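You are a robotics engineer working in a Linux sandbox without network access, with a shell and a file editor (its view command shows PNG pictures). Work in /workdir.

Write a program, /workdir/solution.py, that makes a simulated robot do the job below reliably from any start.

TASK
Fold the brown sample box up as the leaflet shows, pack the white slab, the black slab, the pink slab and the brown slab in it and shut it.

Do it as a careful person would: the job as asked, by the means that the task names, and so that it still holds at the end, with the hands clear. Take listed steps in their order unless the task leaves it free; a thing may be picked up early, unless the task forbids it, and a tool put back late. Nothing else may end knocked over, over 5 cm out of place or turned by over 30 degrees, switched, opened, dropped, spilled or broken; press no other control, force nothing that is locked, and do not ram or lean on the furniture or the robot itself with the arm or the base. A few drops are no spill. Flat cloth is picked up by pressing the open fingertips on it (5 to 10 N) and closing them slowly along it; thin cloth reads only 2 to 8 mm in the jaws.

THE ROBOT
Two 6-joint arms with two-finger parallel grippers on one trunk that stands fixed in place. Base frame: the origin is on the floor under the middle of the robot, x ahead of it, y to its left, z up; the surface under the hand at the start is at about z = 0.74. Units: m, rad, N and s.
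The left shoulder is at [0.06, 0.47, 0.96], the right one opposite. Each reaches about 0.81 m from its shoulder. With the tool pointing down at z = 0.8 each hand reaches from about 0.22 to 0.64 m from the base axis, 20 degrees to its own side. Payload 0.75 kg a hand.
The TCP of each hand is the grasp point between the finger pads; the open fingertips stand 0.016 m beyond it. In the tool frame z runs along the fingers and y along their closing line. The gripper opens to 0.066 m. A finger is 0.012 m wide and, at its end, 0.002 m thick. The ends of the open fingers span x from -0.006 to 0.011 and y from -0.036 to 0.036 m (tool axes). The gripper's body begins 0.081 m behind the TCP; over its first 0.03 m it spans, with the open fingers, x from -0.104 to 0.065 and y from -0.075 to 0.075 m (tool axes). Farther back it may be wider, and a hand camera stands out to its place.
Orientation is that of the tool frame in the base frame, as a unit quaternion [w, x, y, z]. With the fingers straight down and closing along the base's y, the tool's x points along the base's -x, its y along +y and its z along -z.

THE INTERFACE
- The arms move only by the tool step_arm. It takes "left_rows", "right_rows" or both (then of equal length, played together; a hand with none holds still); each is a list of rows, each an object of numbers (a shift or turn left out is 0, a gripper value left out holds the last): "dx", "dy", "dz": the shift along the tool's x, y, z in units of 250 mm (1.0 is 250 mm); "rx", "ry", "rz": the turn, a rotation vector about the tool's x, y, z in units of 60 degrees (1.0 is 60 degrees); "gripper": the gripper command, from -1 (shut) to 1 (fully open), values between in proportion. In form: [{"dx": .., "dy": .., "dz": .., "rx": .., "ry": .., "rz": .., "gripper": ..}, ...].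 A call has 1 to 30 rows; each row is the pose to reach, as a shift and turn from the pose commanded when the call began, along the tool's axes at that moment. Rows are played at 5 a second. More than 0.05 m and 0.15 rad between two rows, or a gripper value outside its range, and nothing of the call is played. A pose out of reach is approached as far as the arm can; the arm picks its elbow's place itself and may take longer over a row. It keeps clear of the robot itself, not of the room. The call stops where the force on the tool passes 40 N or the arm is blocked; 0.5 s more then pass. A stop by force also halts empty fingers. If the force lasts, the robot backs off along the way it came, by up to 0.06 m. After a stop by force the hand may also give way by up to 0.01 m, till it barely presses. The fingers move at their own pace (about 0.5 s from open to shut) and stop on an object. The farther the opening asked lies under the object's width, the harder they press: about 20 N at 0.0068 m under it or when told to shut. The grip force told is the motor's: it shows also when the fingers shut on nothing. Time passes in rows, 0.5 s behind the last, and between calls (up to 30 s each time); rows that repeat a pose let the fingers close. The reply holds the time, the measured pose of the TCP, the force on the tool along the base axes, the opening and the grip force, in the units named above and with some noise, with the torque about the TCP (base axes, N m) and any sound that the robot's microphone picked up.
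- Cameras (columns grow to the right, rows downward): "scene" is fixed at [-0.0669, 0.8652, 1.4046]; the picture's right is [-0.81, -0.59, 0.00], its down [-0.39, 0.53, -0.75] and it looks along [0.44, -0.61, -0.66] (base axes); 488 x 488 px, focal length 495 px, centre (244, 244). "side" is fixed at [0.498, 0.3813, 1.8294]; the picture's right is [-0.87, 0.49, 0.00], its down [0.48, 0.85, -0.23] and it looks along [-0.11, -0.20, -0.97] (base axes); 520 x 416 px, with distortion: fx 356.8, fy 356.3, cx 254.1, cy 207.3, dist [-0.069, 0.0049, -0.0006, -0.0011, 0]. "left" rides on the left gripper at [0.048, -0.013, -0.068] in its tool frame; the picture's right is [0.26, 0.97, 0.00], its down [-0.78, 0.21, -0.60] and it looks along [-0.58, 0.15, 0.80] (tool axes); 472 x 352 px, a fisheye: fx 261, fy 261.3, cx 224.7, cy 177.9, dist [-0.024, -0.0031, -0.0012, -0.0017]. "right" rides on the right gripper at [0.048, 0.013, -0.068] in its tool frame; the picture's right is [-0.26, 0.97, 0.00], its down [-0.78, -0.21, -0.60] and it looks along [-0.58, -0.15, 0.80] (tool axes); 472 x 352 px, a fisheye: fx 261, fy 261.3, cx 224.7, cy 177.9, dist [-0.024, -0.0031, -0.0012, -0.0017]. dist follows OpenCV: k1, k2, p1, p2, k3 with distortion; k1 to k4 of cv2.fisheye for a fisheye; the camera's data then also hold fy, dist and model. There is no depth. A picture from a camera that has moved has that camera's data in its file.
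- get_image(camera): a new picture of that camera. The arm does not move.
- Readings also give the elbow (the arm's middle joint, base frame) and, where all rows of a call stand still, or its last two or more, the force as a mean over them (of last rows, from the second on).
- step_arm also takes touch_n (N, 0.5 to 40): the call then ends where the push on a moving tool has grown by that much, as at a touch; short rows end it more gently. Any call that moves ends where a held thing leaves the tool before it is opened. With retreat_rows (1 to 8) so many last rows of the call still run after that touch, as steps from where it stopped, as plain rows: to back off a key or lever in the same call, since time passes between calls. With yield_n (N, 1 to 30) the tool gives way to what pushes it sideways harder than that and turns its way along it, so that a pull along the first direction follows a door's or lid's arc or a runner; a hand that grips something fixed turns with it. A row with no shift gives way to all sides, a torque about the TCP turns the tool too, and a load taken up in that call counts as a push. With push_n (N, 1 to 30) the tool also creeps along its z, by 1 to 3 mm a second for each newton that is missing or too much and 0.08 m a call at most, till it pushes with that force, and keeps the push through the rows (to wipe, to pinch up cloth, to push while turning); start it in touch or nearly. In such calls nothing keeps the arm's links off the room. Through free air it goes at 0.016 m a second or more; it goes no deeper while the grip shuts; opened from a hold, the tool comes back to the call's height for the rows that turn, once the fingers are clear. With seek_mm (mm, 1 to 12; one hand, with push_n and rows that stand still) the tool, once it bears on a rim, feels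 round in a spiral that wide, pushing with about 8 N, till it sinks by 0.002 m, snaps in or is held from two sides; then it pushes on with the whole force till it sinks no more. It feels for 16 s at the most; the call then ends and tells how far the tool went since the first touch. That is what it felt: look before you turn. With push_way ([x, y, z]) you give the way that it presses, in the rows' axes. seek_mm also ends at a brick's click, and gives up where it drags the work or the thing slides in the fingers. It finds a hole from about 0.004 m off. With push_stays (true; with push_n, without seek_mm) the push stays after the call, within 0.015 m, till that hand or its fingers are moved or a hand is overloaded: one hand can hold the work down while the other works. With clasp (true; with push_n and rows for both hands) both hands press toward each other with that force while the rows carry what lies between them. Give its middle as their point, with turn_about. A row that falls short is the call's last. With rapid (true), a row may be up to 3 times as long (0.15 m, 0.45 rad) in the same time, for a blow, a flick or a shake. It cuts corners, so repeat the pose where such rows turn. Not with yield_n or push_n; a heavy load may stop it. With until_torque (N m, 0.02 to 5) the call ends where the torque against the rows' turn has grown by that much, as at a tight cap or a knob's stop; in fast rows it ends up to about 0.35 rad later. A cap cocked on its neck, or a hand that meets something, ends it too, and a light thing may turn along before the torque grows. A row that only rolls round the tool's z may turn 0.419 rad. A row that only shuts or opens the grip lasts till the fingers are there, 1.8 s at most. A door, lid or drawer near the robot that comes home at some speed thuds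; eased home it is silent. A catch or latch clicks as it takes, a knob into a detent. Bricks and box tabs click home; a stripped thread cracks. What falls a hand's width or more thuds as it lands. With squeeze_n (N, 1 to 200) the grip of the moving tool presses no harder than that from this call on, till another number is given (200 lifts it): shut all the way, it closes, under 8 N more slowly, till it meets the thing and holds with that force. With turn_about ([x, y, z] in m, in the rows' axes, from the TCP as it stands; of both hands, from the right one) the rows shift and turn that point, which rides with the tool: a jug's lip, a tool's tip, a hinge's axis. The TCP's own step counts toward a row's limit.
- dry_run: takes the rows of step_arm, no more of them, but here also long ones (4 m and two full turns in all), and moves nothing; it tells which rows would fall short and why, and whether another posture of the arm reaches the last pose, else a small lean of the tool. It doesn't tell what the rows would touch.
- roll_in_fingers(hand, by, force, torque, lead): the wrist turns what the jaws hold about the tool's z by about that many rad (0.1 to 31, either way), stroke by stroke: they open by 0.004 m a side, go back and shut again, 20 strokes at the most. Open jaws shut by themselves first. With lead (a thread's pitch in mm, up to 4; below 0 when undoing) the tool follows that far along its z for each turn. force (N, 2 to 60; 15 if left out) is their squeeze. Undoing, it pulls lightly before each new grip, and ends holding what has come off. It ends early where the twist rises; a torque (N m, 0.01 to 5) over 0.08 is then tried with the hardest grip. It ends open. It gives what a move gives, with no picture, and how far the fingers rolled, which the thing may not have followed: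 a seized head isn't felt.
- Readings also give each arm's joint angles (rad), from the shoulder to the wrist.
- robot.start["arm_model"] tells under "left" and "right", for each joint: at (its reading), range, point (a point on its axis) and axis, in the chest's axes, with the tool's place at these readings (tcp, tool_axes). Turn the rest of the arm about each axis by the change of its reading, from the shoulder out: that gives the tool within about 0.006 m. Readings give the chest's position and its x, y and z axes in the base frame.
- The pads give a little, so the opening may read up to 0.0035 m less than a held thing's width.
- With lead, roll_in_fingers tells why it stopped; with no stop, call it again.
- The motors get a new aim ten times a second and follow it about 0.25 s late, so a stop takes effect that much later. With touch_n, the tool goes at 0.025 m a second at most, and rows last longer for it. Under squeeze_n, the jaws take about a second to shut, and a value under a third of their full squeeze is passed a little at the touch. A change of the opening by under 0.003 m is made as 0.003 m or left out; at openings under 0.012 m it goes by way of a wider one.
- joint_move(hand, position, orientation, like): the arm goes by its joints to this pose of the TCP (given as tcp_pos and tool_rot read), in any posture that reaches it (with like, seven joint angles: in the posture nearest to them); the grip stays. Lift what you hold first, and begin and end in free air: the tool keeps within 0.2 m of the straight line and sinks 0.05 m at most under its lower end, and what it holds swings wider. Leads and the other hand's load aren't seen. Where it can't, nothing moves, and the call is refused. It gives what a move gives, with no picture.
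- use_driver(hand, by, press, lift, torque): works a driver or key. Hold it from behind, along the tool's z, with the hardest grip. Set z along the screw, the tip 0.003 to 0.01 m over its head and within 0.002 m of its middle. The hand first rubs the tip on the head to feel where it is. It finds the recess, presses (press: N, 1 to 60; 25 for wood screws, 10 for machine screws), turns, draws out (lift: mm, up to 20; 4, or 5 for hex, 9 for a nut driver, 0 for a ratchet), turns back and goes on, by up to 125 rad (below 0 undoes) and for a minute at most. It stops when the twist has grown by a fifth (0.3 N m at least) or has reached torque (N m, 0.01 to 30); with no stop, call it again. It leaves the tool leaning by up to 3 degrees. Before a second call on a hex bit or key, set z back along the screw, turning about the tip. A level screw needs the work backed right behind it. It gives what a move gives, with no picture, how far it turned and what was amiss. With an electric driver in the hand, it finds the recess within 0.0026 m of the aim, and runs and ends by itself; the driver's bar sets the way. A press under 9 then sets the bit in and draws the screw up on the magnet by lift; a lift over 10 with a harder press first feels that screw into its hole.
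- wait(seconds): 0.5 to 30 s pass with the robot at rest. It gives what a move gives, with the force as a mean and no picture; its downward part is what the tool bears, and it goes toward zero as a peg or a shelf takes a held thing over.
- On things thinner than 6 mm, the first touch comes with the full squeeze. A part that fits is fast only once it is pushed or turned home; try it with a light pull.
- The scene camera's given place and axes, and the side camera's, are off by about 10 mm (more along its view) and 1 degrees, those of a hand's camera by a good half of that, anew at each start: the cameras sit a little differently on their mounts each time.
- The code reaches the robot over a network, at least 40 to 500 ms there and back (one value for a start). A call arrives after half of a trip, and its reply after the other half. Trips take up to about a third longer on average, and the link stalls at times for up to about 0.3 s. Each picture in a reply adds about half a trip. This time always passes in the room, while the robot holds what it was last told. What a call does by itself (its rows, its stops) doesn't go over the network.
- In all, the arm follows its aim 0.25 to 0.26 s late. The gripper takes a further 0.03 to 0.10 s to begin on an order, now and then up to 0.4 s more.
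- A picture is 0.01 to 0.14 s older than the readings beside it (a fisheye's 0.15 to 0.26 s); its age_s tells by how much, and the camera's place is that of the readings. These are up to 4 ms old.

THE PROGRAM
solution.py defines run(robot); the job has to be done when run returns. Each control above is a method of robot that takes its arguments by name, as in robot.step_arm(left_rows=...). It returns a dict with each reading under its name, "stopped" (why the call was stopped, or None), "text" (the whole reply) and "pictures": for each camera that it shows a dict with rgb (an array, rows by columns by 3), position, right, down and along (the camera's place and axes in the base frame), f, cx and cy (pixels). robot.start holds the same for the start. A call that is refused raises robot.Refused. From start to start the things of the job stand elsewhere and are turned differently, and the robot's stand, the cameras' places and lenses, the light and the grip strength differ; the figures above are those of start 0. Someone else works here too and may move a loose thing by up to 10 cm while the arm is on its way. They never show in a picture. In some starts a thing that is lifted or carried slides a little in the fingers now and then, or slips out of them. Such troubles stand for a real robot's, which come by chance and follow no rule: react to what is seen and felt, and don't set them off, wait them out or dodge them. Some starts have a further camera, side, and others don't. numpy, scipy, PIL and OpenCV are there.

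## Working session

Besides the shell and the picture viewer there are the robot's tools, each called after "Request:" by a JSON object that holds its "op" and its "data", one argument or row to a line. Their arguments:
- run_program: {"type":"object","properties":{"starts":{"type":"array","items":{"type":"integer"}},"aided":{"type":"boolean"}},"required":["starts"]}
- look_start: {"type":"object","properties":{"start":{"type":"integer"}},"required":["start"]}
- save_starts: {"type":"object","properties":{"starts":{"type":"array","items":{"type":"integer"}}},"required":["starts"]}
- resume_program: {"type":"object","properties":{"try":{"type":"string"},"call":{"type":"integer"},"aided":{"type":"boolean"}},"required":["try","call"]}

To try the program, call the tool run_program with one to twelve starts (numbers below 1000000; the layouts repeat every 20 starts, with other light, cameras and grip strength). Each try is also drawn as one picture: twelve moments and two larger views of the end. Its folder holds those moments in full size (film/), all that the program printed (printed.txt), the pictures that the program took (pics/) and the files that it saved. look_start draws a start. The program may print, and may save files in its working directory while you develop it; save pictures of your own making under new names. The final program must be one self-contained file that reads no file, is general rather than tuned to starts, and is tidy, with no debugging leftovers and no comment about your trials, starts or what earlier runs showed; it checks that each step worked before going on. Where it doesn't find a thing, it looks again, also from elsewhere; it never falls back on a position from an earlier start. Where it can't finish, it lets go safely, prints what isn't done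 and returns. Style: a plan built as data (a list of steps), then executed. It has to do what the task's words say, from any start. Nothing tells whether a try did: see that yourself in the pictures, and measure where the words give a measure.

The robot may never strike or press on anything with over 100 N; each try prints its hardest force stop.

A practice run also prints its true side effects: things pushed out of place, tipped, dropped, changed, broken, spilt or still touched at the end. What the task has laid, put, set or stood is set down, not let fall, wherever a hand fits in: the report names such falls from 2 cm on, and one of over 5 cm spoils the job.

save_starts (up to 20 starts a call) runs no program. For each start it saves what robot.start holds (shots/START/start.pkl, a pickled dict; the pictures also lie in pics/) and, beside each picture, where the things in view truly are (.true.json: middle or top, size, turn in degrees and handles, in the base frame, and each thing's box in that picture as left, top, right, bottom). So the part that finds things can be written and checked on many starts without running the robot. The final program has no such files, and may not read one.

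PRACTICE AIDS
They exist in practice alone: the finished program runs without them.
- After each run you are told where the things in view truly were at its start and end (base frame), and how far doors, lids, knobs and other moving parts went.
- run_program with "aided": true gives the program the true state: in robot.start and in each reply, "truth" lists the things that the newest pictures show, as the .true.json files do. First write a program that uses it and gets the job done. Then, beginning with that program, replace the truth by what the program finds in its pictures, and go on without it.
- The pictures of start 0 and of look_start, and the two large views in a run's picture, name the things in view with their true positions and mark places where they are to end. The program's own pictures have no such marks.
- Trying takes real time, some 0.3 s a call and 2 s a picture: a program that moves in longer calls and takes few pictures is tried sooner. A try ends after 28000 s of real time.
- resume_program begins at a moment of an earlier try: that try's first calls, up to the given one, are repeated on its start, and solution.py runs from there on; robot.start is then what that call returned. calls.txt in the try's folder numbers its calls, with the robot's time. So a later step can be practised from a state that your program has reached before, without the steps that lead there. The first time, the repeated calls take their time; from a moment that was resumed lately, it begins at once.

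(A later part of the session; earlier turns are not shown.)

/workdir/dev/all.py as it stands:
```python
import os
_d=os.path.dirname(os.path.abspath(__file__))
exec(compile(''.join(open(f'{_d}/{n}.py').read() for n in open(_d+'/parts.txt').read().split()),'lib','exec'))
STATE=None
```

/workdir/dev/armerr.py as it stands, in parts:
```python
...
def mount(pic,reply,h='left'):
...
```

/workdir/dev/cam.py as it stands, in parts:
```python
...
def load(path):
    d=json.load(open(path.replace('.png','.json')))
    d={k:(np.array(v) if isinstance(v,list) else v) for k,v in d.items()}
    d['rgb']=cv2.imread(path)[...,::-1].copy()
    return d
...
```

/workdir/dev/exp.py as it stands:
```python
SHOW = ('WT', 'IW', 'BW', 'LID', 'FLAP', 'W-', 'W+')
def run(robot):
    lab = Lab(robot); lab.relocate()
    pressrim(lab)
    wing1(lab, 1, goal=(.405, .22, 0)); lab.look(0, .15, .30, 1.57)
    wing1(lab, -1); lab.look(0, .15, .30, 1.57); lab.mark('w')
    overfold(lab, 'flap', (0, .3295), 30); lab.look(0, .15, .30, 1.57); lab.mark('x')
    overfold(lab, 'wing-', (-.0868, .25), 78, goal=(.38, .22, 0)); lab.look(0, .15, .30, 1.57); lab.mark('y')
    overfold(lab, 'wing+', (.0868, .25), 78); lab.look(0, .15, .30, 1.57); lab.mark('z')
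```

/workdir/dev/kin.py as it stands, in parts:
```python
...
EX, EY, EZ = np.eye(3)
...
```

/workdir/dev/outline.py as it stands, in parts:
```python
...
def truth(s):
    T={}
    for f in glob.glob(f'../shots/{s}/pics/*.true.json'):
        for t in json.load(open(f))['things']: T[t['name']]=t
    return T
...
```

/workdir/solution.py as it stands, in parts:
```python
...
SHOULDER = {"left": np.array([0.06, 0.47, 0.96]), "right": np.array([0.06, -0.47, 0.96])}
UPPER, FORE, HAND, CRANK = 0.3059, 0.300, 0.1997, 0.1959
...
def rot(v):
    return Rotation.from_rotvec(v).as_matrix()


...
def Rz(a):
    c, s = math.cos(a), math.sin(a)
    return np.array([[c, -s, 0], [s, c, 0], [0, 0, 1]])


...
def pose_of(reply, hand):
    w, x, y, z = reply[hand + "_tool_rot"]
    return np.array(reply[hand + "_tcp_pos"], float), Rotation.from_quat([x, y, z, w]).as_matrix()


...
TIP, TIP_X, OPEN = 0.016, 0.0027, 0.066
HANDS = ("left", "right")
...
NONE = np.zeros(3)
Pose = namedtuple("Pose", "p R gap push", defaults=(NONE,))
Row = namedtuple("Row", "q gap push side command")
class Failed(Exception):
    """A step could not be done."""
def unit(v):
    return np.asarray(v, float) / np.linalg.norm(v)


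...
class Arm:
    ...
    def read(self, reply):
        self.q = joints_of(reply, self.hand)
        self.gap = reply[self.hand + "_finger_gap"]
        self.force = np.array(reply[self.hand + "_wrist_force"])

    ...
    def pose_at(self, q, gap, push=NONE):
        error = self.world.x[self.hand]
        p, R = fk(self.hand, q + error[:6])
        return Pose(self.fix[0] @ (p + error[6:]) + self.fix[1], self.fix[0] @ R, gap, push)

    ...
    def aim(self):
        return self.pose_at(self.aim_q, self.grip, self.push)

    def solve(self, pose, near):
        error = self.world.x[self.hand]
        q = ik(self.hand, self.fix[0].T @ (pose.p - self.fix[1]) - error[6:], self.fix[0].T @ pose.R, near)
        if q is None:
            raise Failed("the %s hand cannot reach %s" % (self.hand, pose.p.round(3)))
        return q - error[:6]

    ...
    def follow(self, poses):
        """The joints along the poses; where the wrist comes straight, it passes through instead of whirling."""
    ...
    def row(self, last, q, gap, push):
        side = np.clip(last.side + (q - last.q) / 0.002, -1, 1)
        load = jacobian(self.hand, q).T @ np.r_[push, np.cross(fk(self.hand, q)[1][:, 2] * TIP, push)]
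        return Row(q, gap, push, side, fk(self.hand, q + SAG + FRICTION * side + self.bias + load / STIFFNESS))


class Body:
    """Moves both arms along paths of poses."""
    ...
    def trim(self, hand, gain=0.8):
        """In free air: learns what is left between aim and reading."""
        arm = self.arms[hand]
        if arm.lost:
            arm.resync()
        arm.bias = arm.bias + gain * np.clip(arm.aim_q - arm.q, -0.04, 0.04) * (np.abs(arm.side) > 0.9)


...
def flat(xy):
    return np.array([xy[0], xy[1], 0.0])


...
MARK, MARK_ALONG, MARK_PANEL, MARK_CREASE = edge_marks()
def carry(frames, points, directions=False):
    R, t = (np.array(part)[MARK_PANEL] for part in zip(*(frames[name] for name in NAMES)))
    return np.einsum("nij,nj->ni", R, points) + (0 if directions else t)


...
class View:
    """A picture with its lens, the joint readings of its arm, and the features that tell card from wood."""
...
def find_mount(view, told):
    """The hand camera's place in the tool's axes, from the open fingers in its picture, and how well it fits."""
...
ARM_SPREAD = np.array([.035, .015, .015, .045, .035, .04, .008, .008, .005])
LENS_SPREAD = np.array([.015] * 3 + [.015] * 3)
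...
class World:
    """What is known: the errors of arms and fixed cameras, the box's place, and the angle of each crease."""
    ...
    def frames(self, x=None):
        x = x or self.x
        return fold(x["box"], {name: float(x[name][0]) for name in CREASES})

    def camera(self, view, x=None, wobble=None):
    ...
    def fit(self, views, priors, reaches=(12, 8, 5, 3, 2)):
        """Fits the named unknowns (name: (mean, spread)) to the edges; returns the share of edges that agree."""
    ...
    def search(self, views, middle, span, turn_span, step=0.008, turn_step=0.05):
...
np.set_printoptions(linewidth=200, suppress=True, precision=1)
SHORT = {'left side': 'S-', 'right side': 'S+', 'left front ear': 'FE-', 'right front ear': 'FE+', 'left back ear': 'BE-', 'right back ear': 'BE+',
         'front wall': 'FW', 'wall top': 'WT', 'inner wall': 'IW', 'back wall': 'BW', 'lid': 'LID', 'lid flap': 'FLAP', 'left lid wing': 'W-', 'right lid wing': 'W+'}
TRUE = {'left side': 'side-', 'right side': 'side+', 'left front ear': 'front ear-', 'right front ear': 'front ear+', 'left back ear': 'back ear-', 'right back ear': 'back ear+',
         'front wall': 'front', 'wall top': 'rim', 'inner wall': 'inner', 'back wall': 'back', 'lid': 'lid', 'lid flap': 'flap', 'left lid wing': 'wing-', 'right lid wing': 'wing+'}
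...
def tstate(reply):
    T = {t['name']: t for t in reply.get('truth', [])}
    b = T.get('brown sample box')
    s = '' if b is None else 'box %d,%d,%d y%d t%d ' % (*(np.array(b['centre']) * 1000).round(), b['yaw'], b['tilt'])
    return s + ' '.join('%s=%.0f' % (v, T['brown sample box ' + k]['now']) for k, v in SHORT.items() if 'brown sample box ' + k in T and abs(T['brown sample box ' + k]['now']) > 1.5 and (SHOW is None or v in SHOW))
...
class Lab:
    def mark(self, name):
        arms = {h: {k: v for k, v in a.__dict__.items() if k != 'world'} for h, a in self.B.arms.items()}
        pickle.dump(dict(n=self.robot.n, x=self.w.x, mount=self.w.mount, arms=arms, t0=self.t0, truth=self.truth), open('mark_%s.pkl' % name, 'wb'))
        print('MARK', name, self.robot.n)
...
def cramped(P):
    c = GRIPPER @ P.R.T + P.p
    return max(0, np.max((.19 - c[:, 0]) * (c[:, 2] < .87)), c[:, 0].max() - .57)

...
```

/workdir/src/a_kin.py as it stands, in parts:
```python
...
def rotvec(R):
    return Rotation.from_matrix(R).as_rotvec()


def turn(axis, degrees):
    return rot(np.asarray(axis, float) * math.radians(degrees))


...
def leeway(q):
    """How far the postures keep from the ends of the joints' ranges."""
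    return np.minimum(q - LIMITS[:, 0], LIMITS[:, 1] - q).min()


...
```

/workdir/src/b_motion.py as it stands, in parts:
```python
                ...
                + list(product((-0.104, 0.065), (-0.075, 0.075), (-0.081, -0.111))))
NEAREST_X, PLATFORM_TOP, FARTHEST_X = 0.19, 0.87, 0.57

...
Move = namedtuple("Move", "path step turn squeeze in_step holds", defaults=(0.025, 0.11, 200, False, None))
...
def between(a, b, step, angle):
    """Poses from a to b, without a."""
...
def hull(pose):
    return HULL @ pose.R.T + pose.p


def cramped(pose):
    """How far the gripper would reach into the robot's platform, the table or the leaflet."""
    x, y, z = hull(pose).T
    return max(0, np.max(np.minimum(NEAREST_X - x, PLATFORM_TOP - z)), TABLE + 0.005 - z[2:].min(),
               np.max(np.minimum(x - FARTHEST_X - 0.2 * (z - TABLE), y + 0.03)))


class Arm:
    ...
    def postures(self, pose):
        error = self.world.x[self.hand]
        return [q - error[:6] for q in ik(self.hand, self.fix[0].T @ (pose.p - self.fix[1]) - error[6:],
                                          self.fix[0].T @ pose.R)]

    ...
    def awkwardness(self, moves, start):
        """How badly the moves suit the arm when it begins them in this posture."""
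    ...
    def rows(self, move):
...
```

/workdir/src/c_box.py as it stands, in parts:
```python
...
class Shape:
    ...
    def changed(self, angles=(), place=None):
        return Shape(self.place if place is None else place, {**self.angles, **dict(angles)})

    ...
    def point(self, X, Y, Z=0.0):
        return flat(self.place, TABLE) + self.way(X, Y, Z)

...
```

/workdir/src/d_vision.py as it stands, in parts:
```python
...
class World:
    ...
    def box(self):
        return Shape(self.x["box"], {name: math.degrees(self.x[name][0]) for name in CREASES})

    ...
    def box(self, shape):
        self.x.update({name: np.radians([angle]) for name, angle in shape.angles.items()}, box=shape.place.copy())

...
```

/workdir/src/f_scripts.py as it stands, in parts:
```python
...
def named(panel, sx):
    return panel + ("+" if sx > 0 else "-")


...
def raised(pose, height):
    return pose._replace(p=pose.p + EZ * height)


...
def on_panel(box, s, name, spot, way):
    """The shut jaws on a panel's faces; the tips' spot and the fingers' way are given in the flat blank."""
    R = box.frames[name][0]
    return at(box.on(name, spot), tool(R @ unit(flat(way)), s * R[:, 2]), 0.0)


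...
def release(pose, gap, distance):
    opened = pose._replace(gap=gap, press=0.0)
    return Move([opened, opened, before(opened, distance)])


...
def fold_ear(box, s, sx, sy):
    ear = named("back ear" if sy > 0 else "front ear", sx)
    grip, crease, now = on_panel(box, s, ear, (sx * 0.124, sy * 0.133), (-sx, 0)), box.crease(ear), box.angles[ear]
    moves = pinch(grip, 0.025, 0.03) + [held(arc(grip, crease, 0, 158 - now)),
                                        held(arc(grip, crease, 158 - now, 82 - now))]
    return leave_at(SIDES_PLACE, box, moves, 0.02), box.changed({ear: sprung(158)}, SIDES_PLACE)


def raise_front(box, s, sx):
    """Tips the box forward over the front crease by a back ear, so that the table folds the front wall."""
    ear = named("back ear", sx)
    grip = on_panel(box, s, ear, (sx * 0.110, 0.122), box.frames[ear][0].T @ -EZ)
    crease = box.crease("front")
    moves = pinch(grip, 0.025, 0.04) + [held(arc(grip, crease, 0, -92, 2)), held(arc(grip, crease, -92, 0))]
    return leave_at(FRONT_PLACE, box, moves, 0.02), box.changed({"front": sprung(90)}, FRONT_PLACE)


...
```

```bash
cd /workdir/src; cat > g_work.py <<'E'


# ---------------------------------------------------------------- carrying scripts out

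DOWN = np.diag([-1.0, 1.0, -1.0])
LOW_THINGS = 0.775


class Worker:
    """Takes the hands to where scripts begin, and plays the scripts."""

    def __init__(self, robot):
        self.world = World()
        self.body = Body(robot, self.world)
        self.arms = self.body.arms

    def picture(self, camera):
        picture = self.body.robot.get_image(camera=camera)["pictures"][camera]
        return View(camera, picture, self.arms[camera].q.copy() if camera in HANDS else None)

    def clearance(self, pose, box_points):
        """How far the gripper is above everything that stands on the table."""
        points = hull(pose)
        near = np.linalg.norm(points[:, None, :2] - box_points[:, :2], axis=2) < 0.07
        return min(np.min(points[:, 2] - np.where(near, box_points[:, 2], LOW_THINGS).max(1).clip(LOW_THINGS)),
                   0.1 - 50 * cramped(pose))

    def route(self, hand, q):
        """The lowest poses over the hand and over the posture q that a straight way in the joints joins freely."""
        arm, box_points = self.arms[hand], carry(self.world.frames(), MARK[::2])
        ends = []
        for start in (arm.last.q, q):
            poses, qs = [arm.pose_at(start, arm.last.gap)], [start]
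            for _ in range(14):
                pose = raised(poses[-1], 0.02)
                while not arm.postures(pose):
                    pose = pose._replace(p=pose.p + 0.005 * unit(SHOULDER[hand] - pose.p + HAND * pose.R[:, 2]))
                poses.append(pose)
            lowest = next((i for i, pose in enumerate(poses) if self.clearance(pose, box_points) > 0.02), 14)
            ends.append([(pose, arm.follow(poses[:i + 1], start)[-1]) for i, pose in enumerate(poses) if i >= lowest])
        ways = []
        for (i, (up, qa)), (j, (over, qb)) in product(*(list(enumerate(end))[::2] for end in ends)):
            if leeway(np.array([qa, qb])) > 0.02:
                free = min(self.clearance(arm.pose_at(between_q, OPEN), box_points)
                           for between_q in np.linspace(qa, qb, 13))
                ways.append((max(0, 0.02 - free) * 1000 + i + j, up, qb))
                if ways[-1][0] == 0:
                    break
        if not ways:
            raise Failed("the %s hand has no way there" % hand)
        return min(ways, key=lambda way: way[0])[1:]

    def reach(self, hand, pose, q):
        """Up, across and down to the pose, in the posture q."""
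        arm = self.arms[hand]
        up, across = self.route(hand, q)
        if np.linalg.norm(up.p - arm.aim.p) > 0.005:
            self.body.play(hand, Move([up]))
        arm.fix = (np.eye(3), NONE)
        self.body.travel(hand, across)
        self.body.play(hand, Move([arm.aim._replace(gap=pose.gap), pose, pose]))
        arm.trim()

    def choose(self, hand, scripts):
        """Of several ways to do a thing (each a list of moves), the one that suits the arm, and its first posture."""
        arm = self.arms[hand]
        options = [(arm.awkwardness(moves, q), i, q)
                   for i, moves in enumerate(scripts) for q in arm.postures(moves[0].path[0])]
        cost, index, q = min(options, key=lambda option: option[0], default=(math.inf, None, None))
        if cost > 8:
            raise Failed("the %s hand has no room to work there" % hand)
        return index, q

    def go(self, hand, poses):
        """Goes to whichever of the poses suits the arm."""
        index, q = self.choose(hand, [[Move([pose])] for pose in poses])
        self.reach(hand, poses[index], q)

    def let_go(self, hand):
        arm = self.arms[hand]
        self.body.play(hand, release(arm.aim, min(OPEN, max(arm.gap + 0.01, 0.02)), 0.04))

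    def play(self, hand, moves):
        try:
            for move in moves:
                self.body.play(hand, move)
        except Failed:
            self.let_go(hand)
            raise

    def creep_to(self, pose, q):
        """Comes to just above the pose so that no joint turns back, and none slips, on the rest of the way."""
        arm = self.arms["left"]
        self.reach("left", raised(pose, 0.04), arm.follow([raised(pose, h) for h in (0.02, 0.04)], q)[-1])
        way = arm.solve(raised(pose, 0.009), q) - q
        way = np.where(way < 0, -1, 1) * np.maximum(np.abs(way), [0.006, 0.006, 0.006, 0.004, 0.006, 0.004])
        for multiples, gain in (((3, 2), 0.8), ((1, 1), 1.0)):
            self.body.play("left", Move([arm.pose_at(q + way * k, pose.gap) for k in multiples]))
            arm.trim(gain)
        arm.last = arm.last._replace(q=arm.q.copy())

    def view_of(self, target, heading, height=0.15):
        """A picture of a point, with the fingers straight down and the camera looking along the heading."""
        box_points = carry(self.world.frames(), MARK[::2])
        for rise in np.arange(0, 0.2, 0.02):
            p = target + Rz(heading) @ np.array([-0.68, 0, 1]) * (height + rise)
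            pose = Pose(np.r_[np.clip(p[0], 0.27, 0.52), p[1:]], Rz(heading) @ DOWN, OPEN)
            if self.clearance(pose, box_points) > 0.025:
                break
        self.go("left", [pose])
        return self.picture("left")

    def calibrate(self):
        """Finds the flat blank, and on it the errors of the left arm and its camera."""
        world, scene = self.world, View("scene", self.body.robot.start["pictures"]["scene"])
        world.search([scene], np.array([0.39, 0.24, 0.1]), 0.2, 0.8, 0.01, 0.06)
        world.fit([scene], {"box": (world.x["box"], [0.05, 0.05, 0.1]), "scene": (0, LENS_SPREAD)}, (6, 4, 3, 2))
        views, mounts = [], []
        for X, Y, Z, heading, lean in ((0, 0, .16, 0, (0, 0)), (0, -.08, .10, -1.2, (.35, 0)),
                                       (-.04, .08, .10, -1.9, (-.3, .2)), (0, .2, .10, -.6, (-.3, -.3)),
                                       (.02, 0, .09, .6, (0, -.4)), (-.06, -.03, .09, -.3, (.2, .3))):
            p = world.box.point(X, Y, Z)
            self.go("left", [Pose(np.r_[np.clip(p[0], 0.29, 0.46), p[1:]], rot(flat(lean)) @ Rz(heading) @ DOWN, OPEN)])
            views.append(self.picture("left"))
            p, R = pose_of(self.body.reply, "left")
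            told = (R.T @ (views[-1].told[0] - p), R.T @ views[-1].told[1])
            mounts.append(find_mount(views[-1], told)[0])
        world.mount["left"] = (np.median(mounts, 0), told[1])
        world.search(views[:3], world.x["box"], 0.05, 0.15, 0.005, 0.03)
        return world.fit(views, {"box": (world.x["box"].copy(), [0.05, 0.05, 0.1]), "left": (0, ARM_SPREAD)},
                         (24, 16, 12, 8, 5, 3, 2))

    def look_closely(self):
        """Fits the box once more from where the hand is, and takes what is left over as the hand's own error."""
        world, view = self.world, self.picture("left")
        agreement = world.fit([view], {"box": (world.x["box"].copy(), (0.003, 0.003, 0.02))}, (8, 5, 3, 2))
        eye, M = world.camera(view, wobble=np.zeros(6))[0], rot(view.wobble[3:])
        self.arms["left"].fix = (M, eye + view.wobble[:3] - M @ eye)
        return agreement

    def fold(self, scripts, creep=False):
        """Carries out, with the left hand, the one of the scripts that suits it."""
        scripts = [partial(script, s=s) for script in scripts for s in (1, -1)]
        index, q = self.choose("left", [script(self.world.box)[0] for script in scripts])
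        first = scripts[index](self.world.box)[0][0].path[0]
        if creep:
            self.creep_to(first, q)
        else:
            self.reach("left", first, q)
        self.at_start(creep)
        moves, after = scripts[index](self.world.box)
        self.play("left", moves)
        self.world.box = after

    def at_start(self, creep):
        if creep:
            self.look_closely()
E
cat > dev.py <<'E'


# ================= development harness (not part of the final program)
import pickle, base64, time, traceback
np.set_printoptions(linewidth=200, suppress=True, precision=1)
TRUE = {'left side': 'side-', 'right side': 'side+', 'left front ear': 'front ear-', 'right front ear': 'front ear+', 'left back ear': 'back ear-', 'right back ear': 'back ear+',
        'front wall': 'front', 'wall top': 'rim', 'inner wall': 'inner', 'back wall': 'back', 'lid': 'lid', 'lid flap': 'flap', 'left lid wing': 'wing-', 'right lid wing': 'wing+'}
ABBR = {'side-': 'S-', 'side+': 'S+', 'front ear-': 'FE-', 'front ear+': 'FE+', 'back ear-': 'BE-', 'back ear+': 'BE+', 'front': 'F', 'rim': 'R', 'inner': 'I', 'back': 'B', 'lid': 'L', 'flap': 'FL', 'wing-': 'W-', 'wing+': 'W+'}
class Spy:
    def __init__(self, robot):
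        self.r, self.n, self.start, self.Refused, self.truth, self.heard = robot, 0, robot.start, robot.Refused, {}, ''
        self.note(robot.start)
    def note(self, r):
        self.truth.update({t['name']: t for t in r.get('truth', [])})
        self.heard += ' '.join(re.findall(r'heard: .*', r.get('text', '')))
    def __getattr__(self, k):
        f = getattr(self.r, k)
        def call(*a, **kw):
            r = f(*a, **kw); self.n += 1; self.note(r); return r
        return call
class Dev(globals().get('Job', Worker)):
    verbose = False
    def __init__(self, robot):
        super().__init__(Spy(robot)); self.spy = self.body.robot; self.saved = []; self.shown = {}; self.gauge = None
        play = self.body.play
        def logged(hand, move):
            try: play(hand, move)
            finally:
                if self.verbose and self.inside: self.say('  .', hand)
        self.body.play = logged; self.inside = False
        if STATE:
            d = pickle.loads(base64.b64decode(STATE))
            self.spy.n, self.gauge = d['n'], d['gauge']; self.spy.truth = {**d['truth'], **self.spy.truth}
            self.world.x.update(d['x']); self.world.mount = d['mount']
            for k, v in d.get('more', {}).items(): setattr(self, k, v)
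            for h, a in self.arms.items(): a.bias, a.fix, a.last = d['arms'][h][0], d['arms'][h][1], Row(*d['arms'][h][2])
    def mark(self, name):
        pickle.dump(dict(n=self.spy.n, gauge=self.gauge, truth=self.spy.truth, x=self.world.x, mount=self.world.mount, more={k: getattr(self, k) for k in getattr(self, 'KEEP', ())},
                         arms={h: (a.bias, a.fix, tuple(a.last)) for h, a in self.arms.items()}), open('mark_%s.pkl' % name, 'wb'))
    def play(self, hand, moves):
        self.inside = True
        try: super().play(hand, moves)
        finally: self.inside = False
    def tplace(self):
        b = self.spy.truth['brown sample box']; return np.array([b['centre'][0], b['centre'][1], math.radians(b['yaw'])])
    def tangles(self):
        return {n: self.spy.truth['brown sample box ' + k]['now'] for k, n in TRUE.items() if 'brown sample box ' + k in self.spy.truth}
    def tbox(self):
        if 'brown sample box' not in self.spy.truth: return None
        if self.gauge is None: self.gauge = self.tplace(), self.world.x['box'].copy()
        t0, b0 = self.gauge; dq = self.world.x['left'][0]
        return self.world.box.changed(self.tangles(), b0 + (self.tplace() - t0))
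    def say(self, tag, hand='left'):
        a = self.arms[hand]; s = ''
        if 'brown sample box' in self.spy.truth:
            b = self.spy.truth['brown sample box']; A = self.tangles()
            s = 'box %d,%d y%d' % (*(np.array(b['centre'][:2]) * 1000).round(), b['yaw']) + (' t%d' % b['tilt'] if b['tilt'] else '')
            s += ''.join(' %s=%.0f' % (ABBR[k], v) for k, v in A.items() if abs(v - self.shown.get(k, 0)) > 2.5)
            self.shown.update({k: v for k, v in A.items() if abs(v - self.shown.get(k, 0)) > 2.5})
        if tag == '  .': tag += ' e%s F%s g%.1f' % (((a.pose_at(a.q, 0).p - a.aim.p) * 1000).round().astype(int), np.round(self.body.reply[hand + '_wrist_force']).astype(int), a.gap * 1000)
        print(tag, '|', s, self.spy.heard); self.spy.heard = ''
    def keep(self, tag, views):
        t = self.tbox()
        self.saved.append(dict(tag=tag, views=[(v.name, v.lens, v.joints) for v in views], x={k: x.copy() for k, x in self.world.x.items()}, mount=dict(self.world.mount),
                               true=t and (t.place, t.angles), truth=dict(self.spy.truth)))
        pickle.dump(self.saved[-1], open('views_%03d.pkl' % len(self.saved), 'wb'))
E
cat > b.py <<'E'
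import sys,glob,base64,pickle,py_compile,os
# usage: b.py exp.py [run mark]   |   b.py final
os.chdir('/workdir/src')
src=''.join(open(f).read() for f in sorted(glob.glob('[a-z]_*.py')) if not f.startswith(('t_','x_')))
if sys.argv[1]!='final':
    state=None
    if len(sys.argv)>2:
        f=sorted(glob.glob('../runs/*%s*/mark_%s.pkl'%(sys.argv[2],sys.argv[3])))[-1]
        raw=open(f,'rb').read(); state=base64.b64encode(raw); print(f.split('/')[2],'call',pickle.loads(raw)['n'])
    src+='\nSTATE = %r\n'%state+open('dev.py').read()+open(sys.argv[1]).read()
open('../solution.py','w').write(src)
py_compile.compile('../solution.py',doraise=True)
E
cat > lib.py <<'E'
import glob as _g, pickle, sys
STATE=None
exec(compile(''.join(open(f).read() for f in sorted(_g.glob('/workdir/src/[a-z]_*.py')) if not f.split('/')[-1].startswith(('t_','x_')))+open('/workdir/src/dev.py').read(),'lib','exec'))
class Fake:
    """kinematic stand-in for the robot"""
    class Refused(Exception): pass
    def __init__(s,n=11): s.start=pickle.load(open(f'/workdir/shots/{n}/start.pkl','rb'))
def fake(n=11):
    W=Worker(Fake(n)); W.rows=0
    def play(hand,move):
        a=W.arms[hand]; r=a.rows(move); W.rows+=len(r); a.last=r[-1]; a.q=a.last.q; W.track+=[x.q for x in r]
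    def travel(hand,q):
        a=W.arms[hand]; a.last=a.row(a.last,q,a.last.gap,0.); a.q=q
    W.track=[]; W.body.play,W.body.travel=play,travel; W.at_start=lambda c:None
    return W
E
cat > x_seq.py <<'E'
P=partial
SEQ=[('lift-',[P(lift_side,sx=-1,sy=sy) for sy in (1,-1)]),('side-',[P(fold_side,sx=-1)]),('lift+',[P(lift_side,sx=1,sy=sy) for sy in (1,-1)]),('side+',[P(fold_side,sx=1)])]
SEQ+=[('ear%d%d'%(sx,sy),[P(fold_ear,sx=sx,sy=sy)]) for sx,sy in ((-1,-1),(1,-1),(-1,1),(1,1))]
SEQ+=[('front',[P(raise_front,sx=sx) for sx in (-1,1)]),('rim',[fold_rim]),('inner',[fold_inner_wall]),('press',[press_rim]),('back',[raise_back])]
SEQ+=[('wing1%+d'%sx,[P(raise_wing,sx=sx)]) for sx in (1,-1)]
SEQ+=[('flap',[P(overfold,name='flap',spot=(0,.3295),slope=30)])]+[('wing%+d'%sx,[P(overfold,name=named('wing',sx),spot=(sx*.0868,.25),slope=78)]) for sx in (-1,1)]
E
cat > t_dry.py <<'E'
from lib import *
exec(open('x_seq.py').read())
W=fake(); W.world.x['box']=np.array([.375,.269,.02])
for name,scripts in SEQ:
    t=time.time(); a=W.arms['left']
    ms=[partial(sc,s=s)(W.world.box)[0] for sc in scripts for s in (1,-1)]
    cs=[round(a.awkwardness(m,q),1) for m in ms for q in a.postures(m[0].path[0])]
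    t=time.time(); W.rows=0; W.track=[]
    try: W.fold(scripts,name.startswith('lift'))
    except Failed as e: print(name,e,cs); W.world.box=scripts[0](W.world.box,1)[1]; continue
    T=np.degrees(W.track)
    print(name,cs,'rows',W.rows,'t%.1f'%(time.time()-t),T[:,2:].min(0).round().astype(int),T[:,2:].max(0).round().astype(int))
E
python3 t_dry.py
```

```text
Traceback (most recent call last):
  File "/workdir/src/t_dry.py", line 9, in <module>
    try: W.fold(scripts,name.startswith('lift'))
         ~~~~~~^^^^^^^^^^^^^^^^^^^^^^^^^^^^^^^^^
  File "lib", line 1058, in fold
  File "lib", line 1005, in creep_to
  File "lib", line 967, in reach
  File "lib", line 941, in route
  File "lib", line 426, in carry
ValueError: operands could not be broadcast together with remapped shapes [original->remapped]: (561,3,3)->(561,3,3) (281,3)->(281,newaxis,3) 
```

```bash
cd /workdir/src; sed -i 's/carry(self.world.frames(), MARK\[::2\])/carry(self.world.frames(), MARK)[::2]/' g_work.py; python3 t_dry.py
```

```text
lift- [np.float64(3.3), inf, np.float64(3.0), inf, np.float64(2.3), inf, np.float64(2.0), inf] rows 30 t0.0 [ 75 -31  38  30] [113   1  97  60]
side- [inf, inf, np.float64(3.6), inf] rows 59 t0.0 [ 75 -30  16 -13] [150  61 100  77]
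lift+ [np.float64(1.4), inf, np.float64(1.3), inf, np.float64(0.5), inf, inf, inf] rows 35 t0.1 [ 69   0  25 -47] [149 102  67  59]
side+ [np.float64(4.2), inf, inf, inf] rows 66 t0.0 [ 64  -6  14 -80] [136 139  88  75]
ear-1-1 [np.float64(2.0), inf, inf, np.float64(6.6)] rows 68 t0.1 [  58   -6   22 -155] [139  41  99  75]
ear1-1 the left hand has no way there [np.float64(7.8), inf, inf, np.float64(4.7)]
ear-11 [np.float64(8.5), np.float64(8.4), np.float64(3.0), np.float64(4.5)] rows 64 t0.3 [ 151    4    0 -104] [162  53  25 -12]
ear11 [inf, inf, np.float64(7.1), inf] rows 66 t0.1 [ 68  -4  73 -77] [89 -1 96 88]
front the left hand has no room to work there [inf, inf, inf, inf, inf, inf, inf, inf]
rim [inf, inf, np.float64(0.4), inf] rows 72 t0.1 [ 64 -88  34 -61] [129  26 108  76]
inner [inf, inf, np.float64(0.4), inf] rows 120 t0.1 [101 -81  33 -46] [130  15  75  75]
press [np.float64(0.1), inf, np.float64(0.2), inf] rows 19 t0.0 [115   0  45 -33] [116   0  50  57]
back [inf, inf, np.float64(0.8), inf] rows 68 t0.0 [ 88 -59  38 -45] [128   0 114  62]
wing1+1 [np.float64(0.7), np.float64(2.1), np.float64(8.2), np.float64(9.6)] rows 59 t0.1 [  61  -58   63 -159] [ 91   0 116 -36]
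wing1-1 [inf, np.float64(7.8), np.float64(1.2), inf] rows 52 t0.0 [ 76 -51  81 -96] [130 -37 102  75]
flap [np.float64(2.2), inf, inf, inf] rows 70 t0.2 [100 -38  32 -68] [125  60  96  47]
wing-1 [np.float64(2.2), inf, np.float64(2.2), inf] rows 69 t0.2 [ 93   0  28 -23] [148  41  95  92]
wing+1 [np.float64(2.8), inf, np.float64(3.0), inf] rows 67 t0.1 [ 77   0 -60  51] [147  29  90  91]
```

```bash
cd /workdir/src; python3 - <<'E'
s=open('f_scripts.py').read()
s=s.replace('''def raise_front(box, s, sx):
    """Tips the box forward over the front crease by a back ear, so that the table folds the front wall."""
    ear = named("back ear", sx)
    grip = on_panel(box, s, ear, (sx * 0.110, 0.122), box.frames[ear][0].T @ -EZ)
''','''def raise_front(box, s, lean):
    """Tips the box forward over the front crease by a back ear, so that the table folds the front wall."""
    way = box.frames["back ear+"][0].T @ turn(box.way(0, -1), lean) @ -EZ
    grip = on_panel(box, s, "back ear+", (0.112, 0.120), way)
''')
open('f_scripts.py','w').write(s)
s=open('x_seq.py').read().replace('P(raise_front,sx=sx) for sx in (-1,1)','P(raise_front,lean=l) for l in (30,40,50)'); open('x_seq.py','w').write(s)
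E
cat > t_dry.py <<'E'
from lib import *
exec(open('x_seq.py').read())
def why(a,moves,start):
    poses,qs=[moves[0].path[0]],[start]; idx=[0]
    try:
        for k,move in enumerate(moves):
            new=[p for u,v in zip(poses[-1:]+move.path,move.path) for p in between(u,v,.05,.2)]
            poses,qs=poses+new,qs+a.follow(new,qs[-1]); idx+=[k]*len(new)
    except Failed: return 'far'
    qs=np.array(qs); ast=[np.degrees(np.linalg.norm(rotvec(a.pose_at(q,0).R@p.R.T))) for q,p in zip(qs,poses)]; cr=[cramped(p) for p in poses]
    return 'c%.1f cr%d@%d as%d@%d lee%d q4 %d q3 %d..%d'%(a.awkwardness(moves,start),max(cr)*1000,idx[np.argmax(cr)],max(ast),idx[np.argmax(ast)],np.degrees(leeway(qs)),np.degrees(np.abs(qs[:,4]).min()),np.degrees(qs[:,3].min()),np.degrees(qs[:,3].max()))
if __name__=='__main__':
  W=fake(); W.world.x['box']=np.array([.375,.269,.02])
  for name,scripts in SEQ:
    a=W.arms['left']
    ms=[partial(sc,s=s)(W.world.box)[0] for sc in scripts for s in (1,-1)]
    cs=sorted([(a.awkwardness(m,q),i,why(a,m,q)) for i,m in enumerate(ms) for q in a.postures(m[0].path[0])])
    print(name,[c[1:] for c in cs[:2]])
    try: W.fold(scripts,name.startswith('lift'))
    except Failed as e: print('   ',e); W.world.box=scripts[0](W.world.box,1)[1]; continue
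E
python3 t_dry.py
```

```text
lift- [(3, 'c2.0 cr8@0 as0@3 lee19 q4 37 q3 -31..0'), (2, 'c2.3 cr9@0 as0@3 lee20 q4 37 q3 -30..0')]
side- [(1, 'c3.6 cr15@1 as0@3 lee21 q4 15 q3 -15..60'), (0, 'cinf cr16@1 as0@4 lee-18 q4 15 q3 -14..62')]
lift+ [(2, 'c0.5 cr0@0 as0@2 lee19 q4 25 q3 0..102'), (1, 'c1.3 cr0@0 as1@2 lee31 q4 2 q3 -8..0')]
side+ [(0, 'c4.2 cr16@5 as0@3 lee21 q4 13 q3 -5..139'), (0, 'cinf cr16@5 as0@4 lee-144 q4 13 q3 174..319')]
ear-1-1 [(0, 'c2.0 cr7@2 as0@2 lee19 q4 22 q3 27..41'), (1, 'c6.6 cr28@2 as0@2 lee18 q4 22 q3 -151..-138')]
ear1-1 [(1, 'c4.7 cr13@0 as0@3 lee2 q4 79 q3 170..172'), (0, 'c7.8 cr34@2 as0@2 lee10 q4 79 q3 -9..-7')]
    the left hand has no way there
ear-11 [(1, 'c3.0 cr7@2 as1@0 lee15 q4 0 q3 9..52'), (1, 'c4.5 cr7@2 as1@0 lee4 q4 0 q3 -170..-127')]
ear11 [(1, 'c7.1 cr34@2 as0@2 lee26 q4 73 q3 -3..0'), (0, 'cinf cr13@0 as0@3 lee-4 q4 72 q3 176..179')]
front [(5, 'c1.2 cr0@0 as0@3 lee10 q4 26 q3 -106..23'), (0, 'c9.9 cr0@0 as33@2 lee12 q4 0 q3 66..120')]
rim [(1, 'c0.4 cr0@0 as0@3 lee18 q4 33 q3 -87..26'), (0, 'cinf cr0@0 as0@3 lee-93 q4 33 q3 -268..-153')]
inner [(1, 'c0.4 cr0@0 as0@4 lee30 q4 32 q3 -81..15'), (0, 'cinf cr0@0 as0@2 lee-86 q4 32 q3 -261..-164')]
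press [(0, 'c0.1 cr0@0 as0@0 lee50 q4 44 q3 0..0'), (1, 'c0.2 cr0@0 as0@0 lee51 q4 44 q3 0..0')]
back [(1, 'c0.8 cr0@0 as0@4 lee11 q4 38 q3 -59..0'), (0, 'cinf cr0@0 as0@2 lee-63 q4 37 q3 -238..-180')]
wing1+1 [(0, 'c0.7 cr1@2 as0@0 lee18 q4 89 q3 -51..-49'), (0, 'c2.1 cr1@2 as0@2 lee4 q4 89 q3 128..130')]
wing1-1 [(1, 'c1.2 cr4@2 as0@2 lee38 q4 80 q3 -42..-37'), (0, 'c7.8 cr35@2 as0@2 lee17 q4 80 q3 137..143')]
flap [(0, 'c2.2 cr9@3 as0@7 lee29 q4 32 q3 -30..60'), (0, 'cinf cr9@3 as0@3 lee-72 q4 32 q3 149..240')]
wing-1 [(1, 'c2.2 cr9@3 as0@4 lee20 q4 27 q3 0..41'), (0, 'c2.2 cr9@3 as0@3 lee20 q4 27 q3 0..41')]
wing+1 [(0, 'c2.8 cr9@3 as0@5 lee31 q4 3 q3 0..28'), (1, 'c3.0 cr9@3 as1@5 lee31 q4 3 q3 0..28')]
```

```bash
cd /workdir; python3 - <<'E'
import json,glob,numpy as np
names={}
for n in range(20):
    for f in glob.glob(f'shots/{n}/pics/*.true.json'):
        for t in json.load(open(f))['things']:
            if 'brown sample' not in t['name'] and 'slab' not in t['name'] and 'board' not in t['name']: names.setdefault(t['name'],{})[n]=t
for k,v in names.items():
    print(k,len(v))
    for n,t in list(v.items())[:20 if 'leaf' in k else 1]: print('  ',n,{a:b for a,b in t.items() if a not in('name','box')})
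E
cat dev/t_top.py
```

```text
sage tin lid 1
   3 {'centre': [0.43, -0.83, 0.933], 'size': [0.116, 0.113, 0.005], 'yaw': 180.0, 'tilt': 0, 'foot_top_z': [0.93, 0.935]}
sage paint tin 1
   3 {'centre': [0.43, -0.83, 0.865], 'size': [0.112, 0.112, 0.13], 'yaw': 180.0, 'tilt': 0, 'foot_top_z': [0.8, 0.93]}
from all import *
import pickle
ims=[]
for s in range(20):
    st=pickle.load(open(f'../shots/{s}/start.pkl','rb')); v=View('side',st['pictures']['side'])
    k=.004; X,Y=np.meshgrid(np.arange(.9,.05,-k),np.arange(.85,-.45,-k),indexing='ij')
    uv=v.project(v.told,np.stack([X,Y,X*0+TABLE],-1)).astype(np.float32)
    im=cv2.remap(st['pictures']['side']['rgb'],uv[...,0],uv[...,1],cv2.INTER_LINEAR)[...,::-1].copy()
    for x in (.2,.4,.6):
        for y in (0,.2,.4,.6): cv2.circle(im,(int((.85-y)/k),int((.9-x)/k)),1,(0,255,255),-1)
    cv2.putText(im,str(s),(3,14),0,.5,(0,255,255),1); ims.append(im)
cv2.imwrite('../pics/tmp.png',np.vstack([np.hstack(ims[i:i+5]) for i in range(0,20,5)]))
```

```bash
cd /workdir/dev; python3 t_top.py
```

```text
(no output)
```

View /workdir/pics/tmp.png

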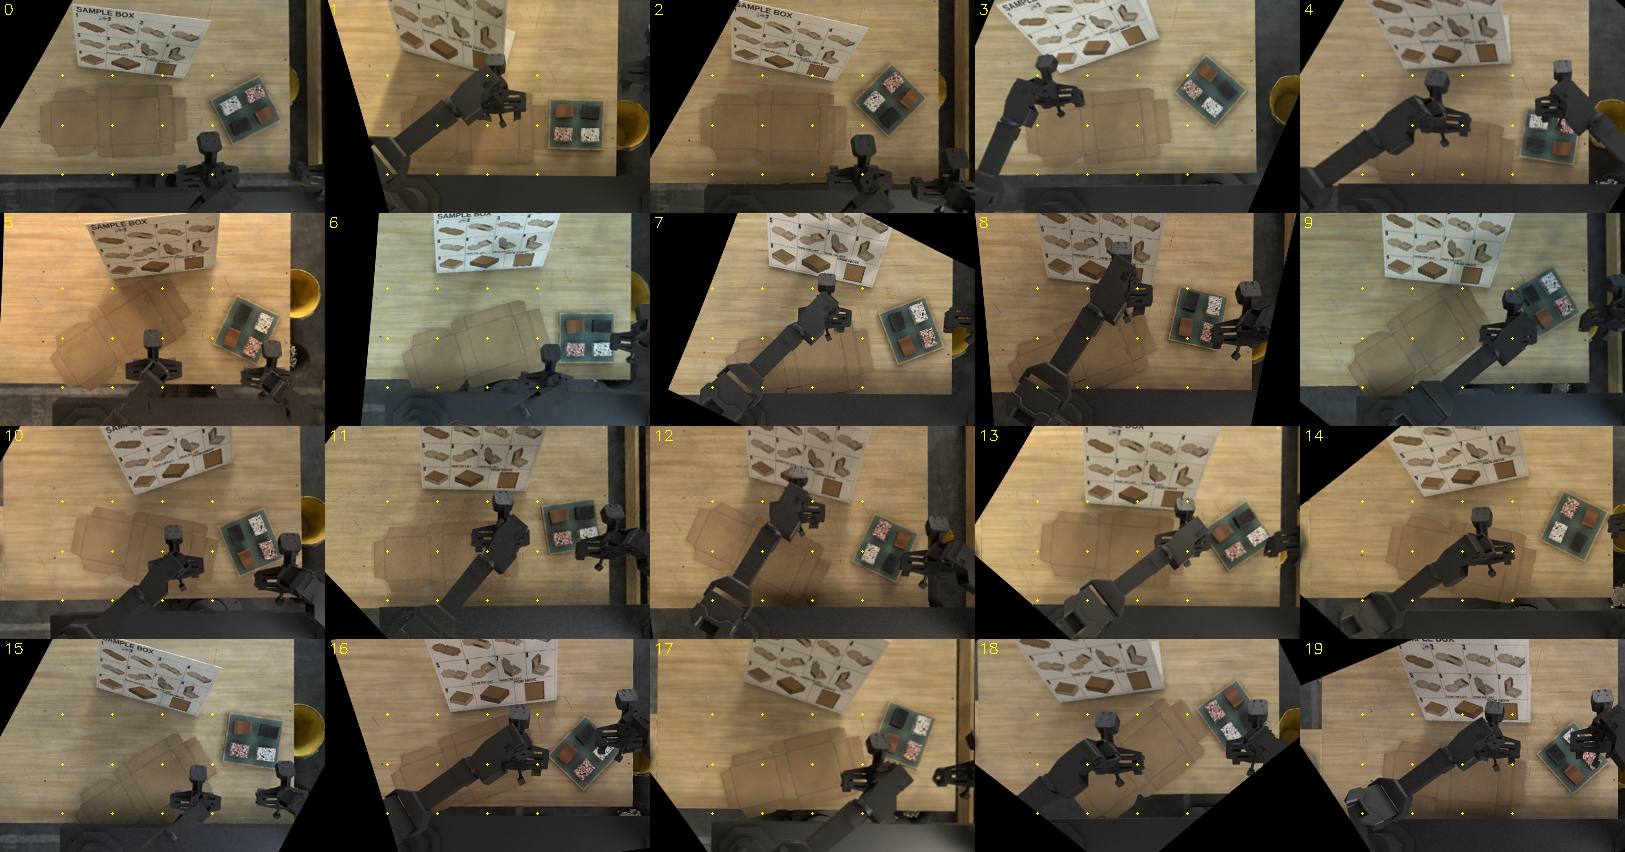

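```bash
cd /workdir/src; sed -i 's/x - FARTHEST_X - 0.2 \* (z - TABLE)/x - FARTHEST_X - 0.35 * (z - TABLE)/; s/NEAREST_X, PLATFORM_TOP, FARTHEST_X = 0.19, 0.87, 0.57/NEAREST_X, PLATFORM_TOP, FARTHEST_X = 0.185, 0.865, 0.575/' b_motion.py; python3 t_dry.py; python3 - <<'E'
from lib import *
from t_dry import why
W=fake(); a=W.arms['left']
for x in (.37,.385,.40):
  for y in (.28,.32,.36):
    out=[]
    box=W.world.box.changed({'side+':72,'side-':72},(x,y,0))
    for sx,sy in ((-1,-1),(1,-1),(-1,1),(1,1)):
        ms=[fold_ear(box,s,sx,sy)[0] for s in (1,-1)]
        out.append(min(a.awkwardness(m,q) for m in ms for q in a.postures(m[0].path[0])))
    print(x,y,np.array(out))
E
```

```text
lift- [(3, 'c1.0 cr3@0 as0@3 lee19 q4 37 q3 -31..0'), (2, 'c1.3 cr4@0 as0@3 lee20 q4 37 q3 -30..0')]
side- [(1, 'c2.6 cr10@1 as0@3 lee21 q4 15 q3 -15..60'), (0, 'cinf cr11@1 as0@4 lee-18 q4 15 q3 -14..62')]
lift+ [(2, 'c0.5 cr0@0 as0@2 lee19 q4 25 q3 0..102'), (1, 'c1.3 cr0@0 as1@2 lee31 q4 2 q3 -8..0')]
side+ [(0, 'c0.8 cr0@0 as0@3 lee21 q4 13 q3 -5..139'), (0, 'cinf cr0@0 as0@4 lee-144 q4 13 q3 174..319')]
ear-1-1 [(0, 'c1.0 cr2@2 as0@2 lee19 q4 22 q3 27..41'), (1, 'c5.6 cr23@2 as0@2 lee18 q4 22 q3 -151..-138')]
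ear1-1 [(1, 'c2.1 cr0@0 as0@3 lee2 q4 79 q3 170..172'), (0, 'c3.2 cr11@2 as0@2 lee10 q4 79 q3 -9..-7')]
ear-11 [(1, 'c2.0 cr2@2 as1@0 lee15 q4 0 q3 9..52'), (1, 'c3.5 cr2@2 as1@0 lee4 q4 0 q3 -170..-127')]
ear11 [(1, 'c2.6 cr11@2 as0@2 lee26 q4 73 q3 -3..0'), (0, 'cinf cr0@0 as0@3 lee-4 q4 72 q3 176..179')]
front [(5, 'c1.2 cr0@0 as0@3 lee10 q4 26 q3 -106..23'), (0, 'c9.9 cr0@0 as33@2 lee12 q4 0 q3 66..120')]
rim [(1, 'c0.4 cr0@0 as0@3 lee18 q4 33 q3 -87..26'), (0, 'cinf cr0@0 as0@3 lee-93 q4 33 q3 -268..-153')]
inner [(1, 'c0.4 cr0@0 as0@4 lee30 q4 32 q3 -81..15'), (0, 'cinf cr0@0 as0@2 lee-86 q4 32 q3 -261..-164')]
press [(0, 'c0.1 cr0@0 as0@0 lee50 q4 44 q3 0..0'), (1, 'c0.2 cr0@0 as0@0 lee51 q4 44 q3 0..0')]
back [(1, 'c0.8 cr0@0 as0@4 lee11 q4 38 q3 -59..0'), (0, 'cinf cr0@0 as0@2 lee-63 q4 37 q3 -238..-180')]
wing1+1 [(0, 'c0.4 cr0@0 as0@0 lee18 q4 89 q3 -51..-49'), (0, 'c1.8 cr0@0 as0@2 lee4 q4 89 q3 128..130')]
wing1-1 [(1, 'c0.3 cr0@0 as0@2 lee38 q4 80 q3 -42..-37'), (0, 'c6.8 cr30@2 as0@2 lee17 q4 80 q3 137..143')]
flap [(0, 'c2.2 cr9@3 as0@7 lee29 q4 32 q3 -30..60'), (0, 'cinf cr9@3 as0@3 lee-72 q4 32 q3 149..240')]
wing-1 [(1, 'c2.2 cr9@3 as0@4 lee20 q4 27 q3 0..41'), (0, 'c2.2 cr9@3 as0@3 lee20 q4 27 q3 0..41')]
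wing+1 [(0, 'c2.8 cr9@3 as0@5 lee31 q4 3 q3 0..28'), (1, 'c3.0 cr9@3 as1@5 lee31 q4 3 q3 0..28')]
0.37 0.28 [4.6 0.8 6.  0.2]
0.37 0.32 [4.6 0.3 5.9 0.2]
0.37 0.36 [4.7 0.2 6.3 0.2]
0.385 0.28 [1.6 2.2 2.7 1. ]
0.385 0.32 [1.6 1.5 2.5 1. ]
0.385 0.36 [1.7 1.1 2.9 1. ]Traceback (most recent call last):
  File "<stdin>", line 10, in <module>
ValueError: min() iterable argument is empty
```

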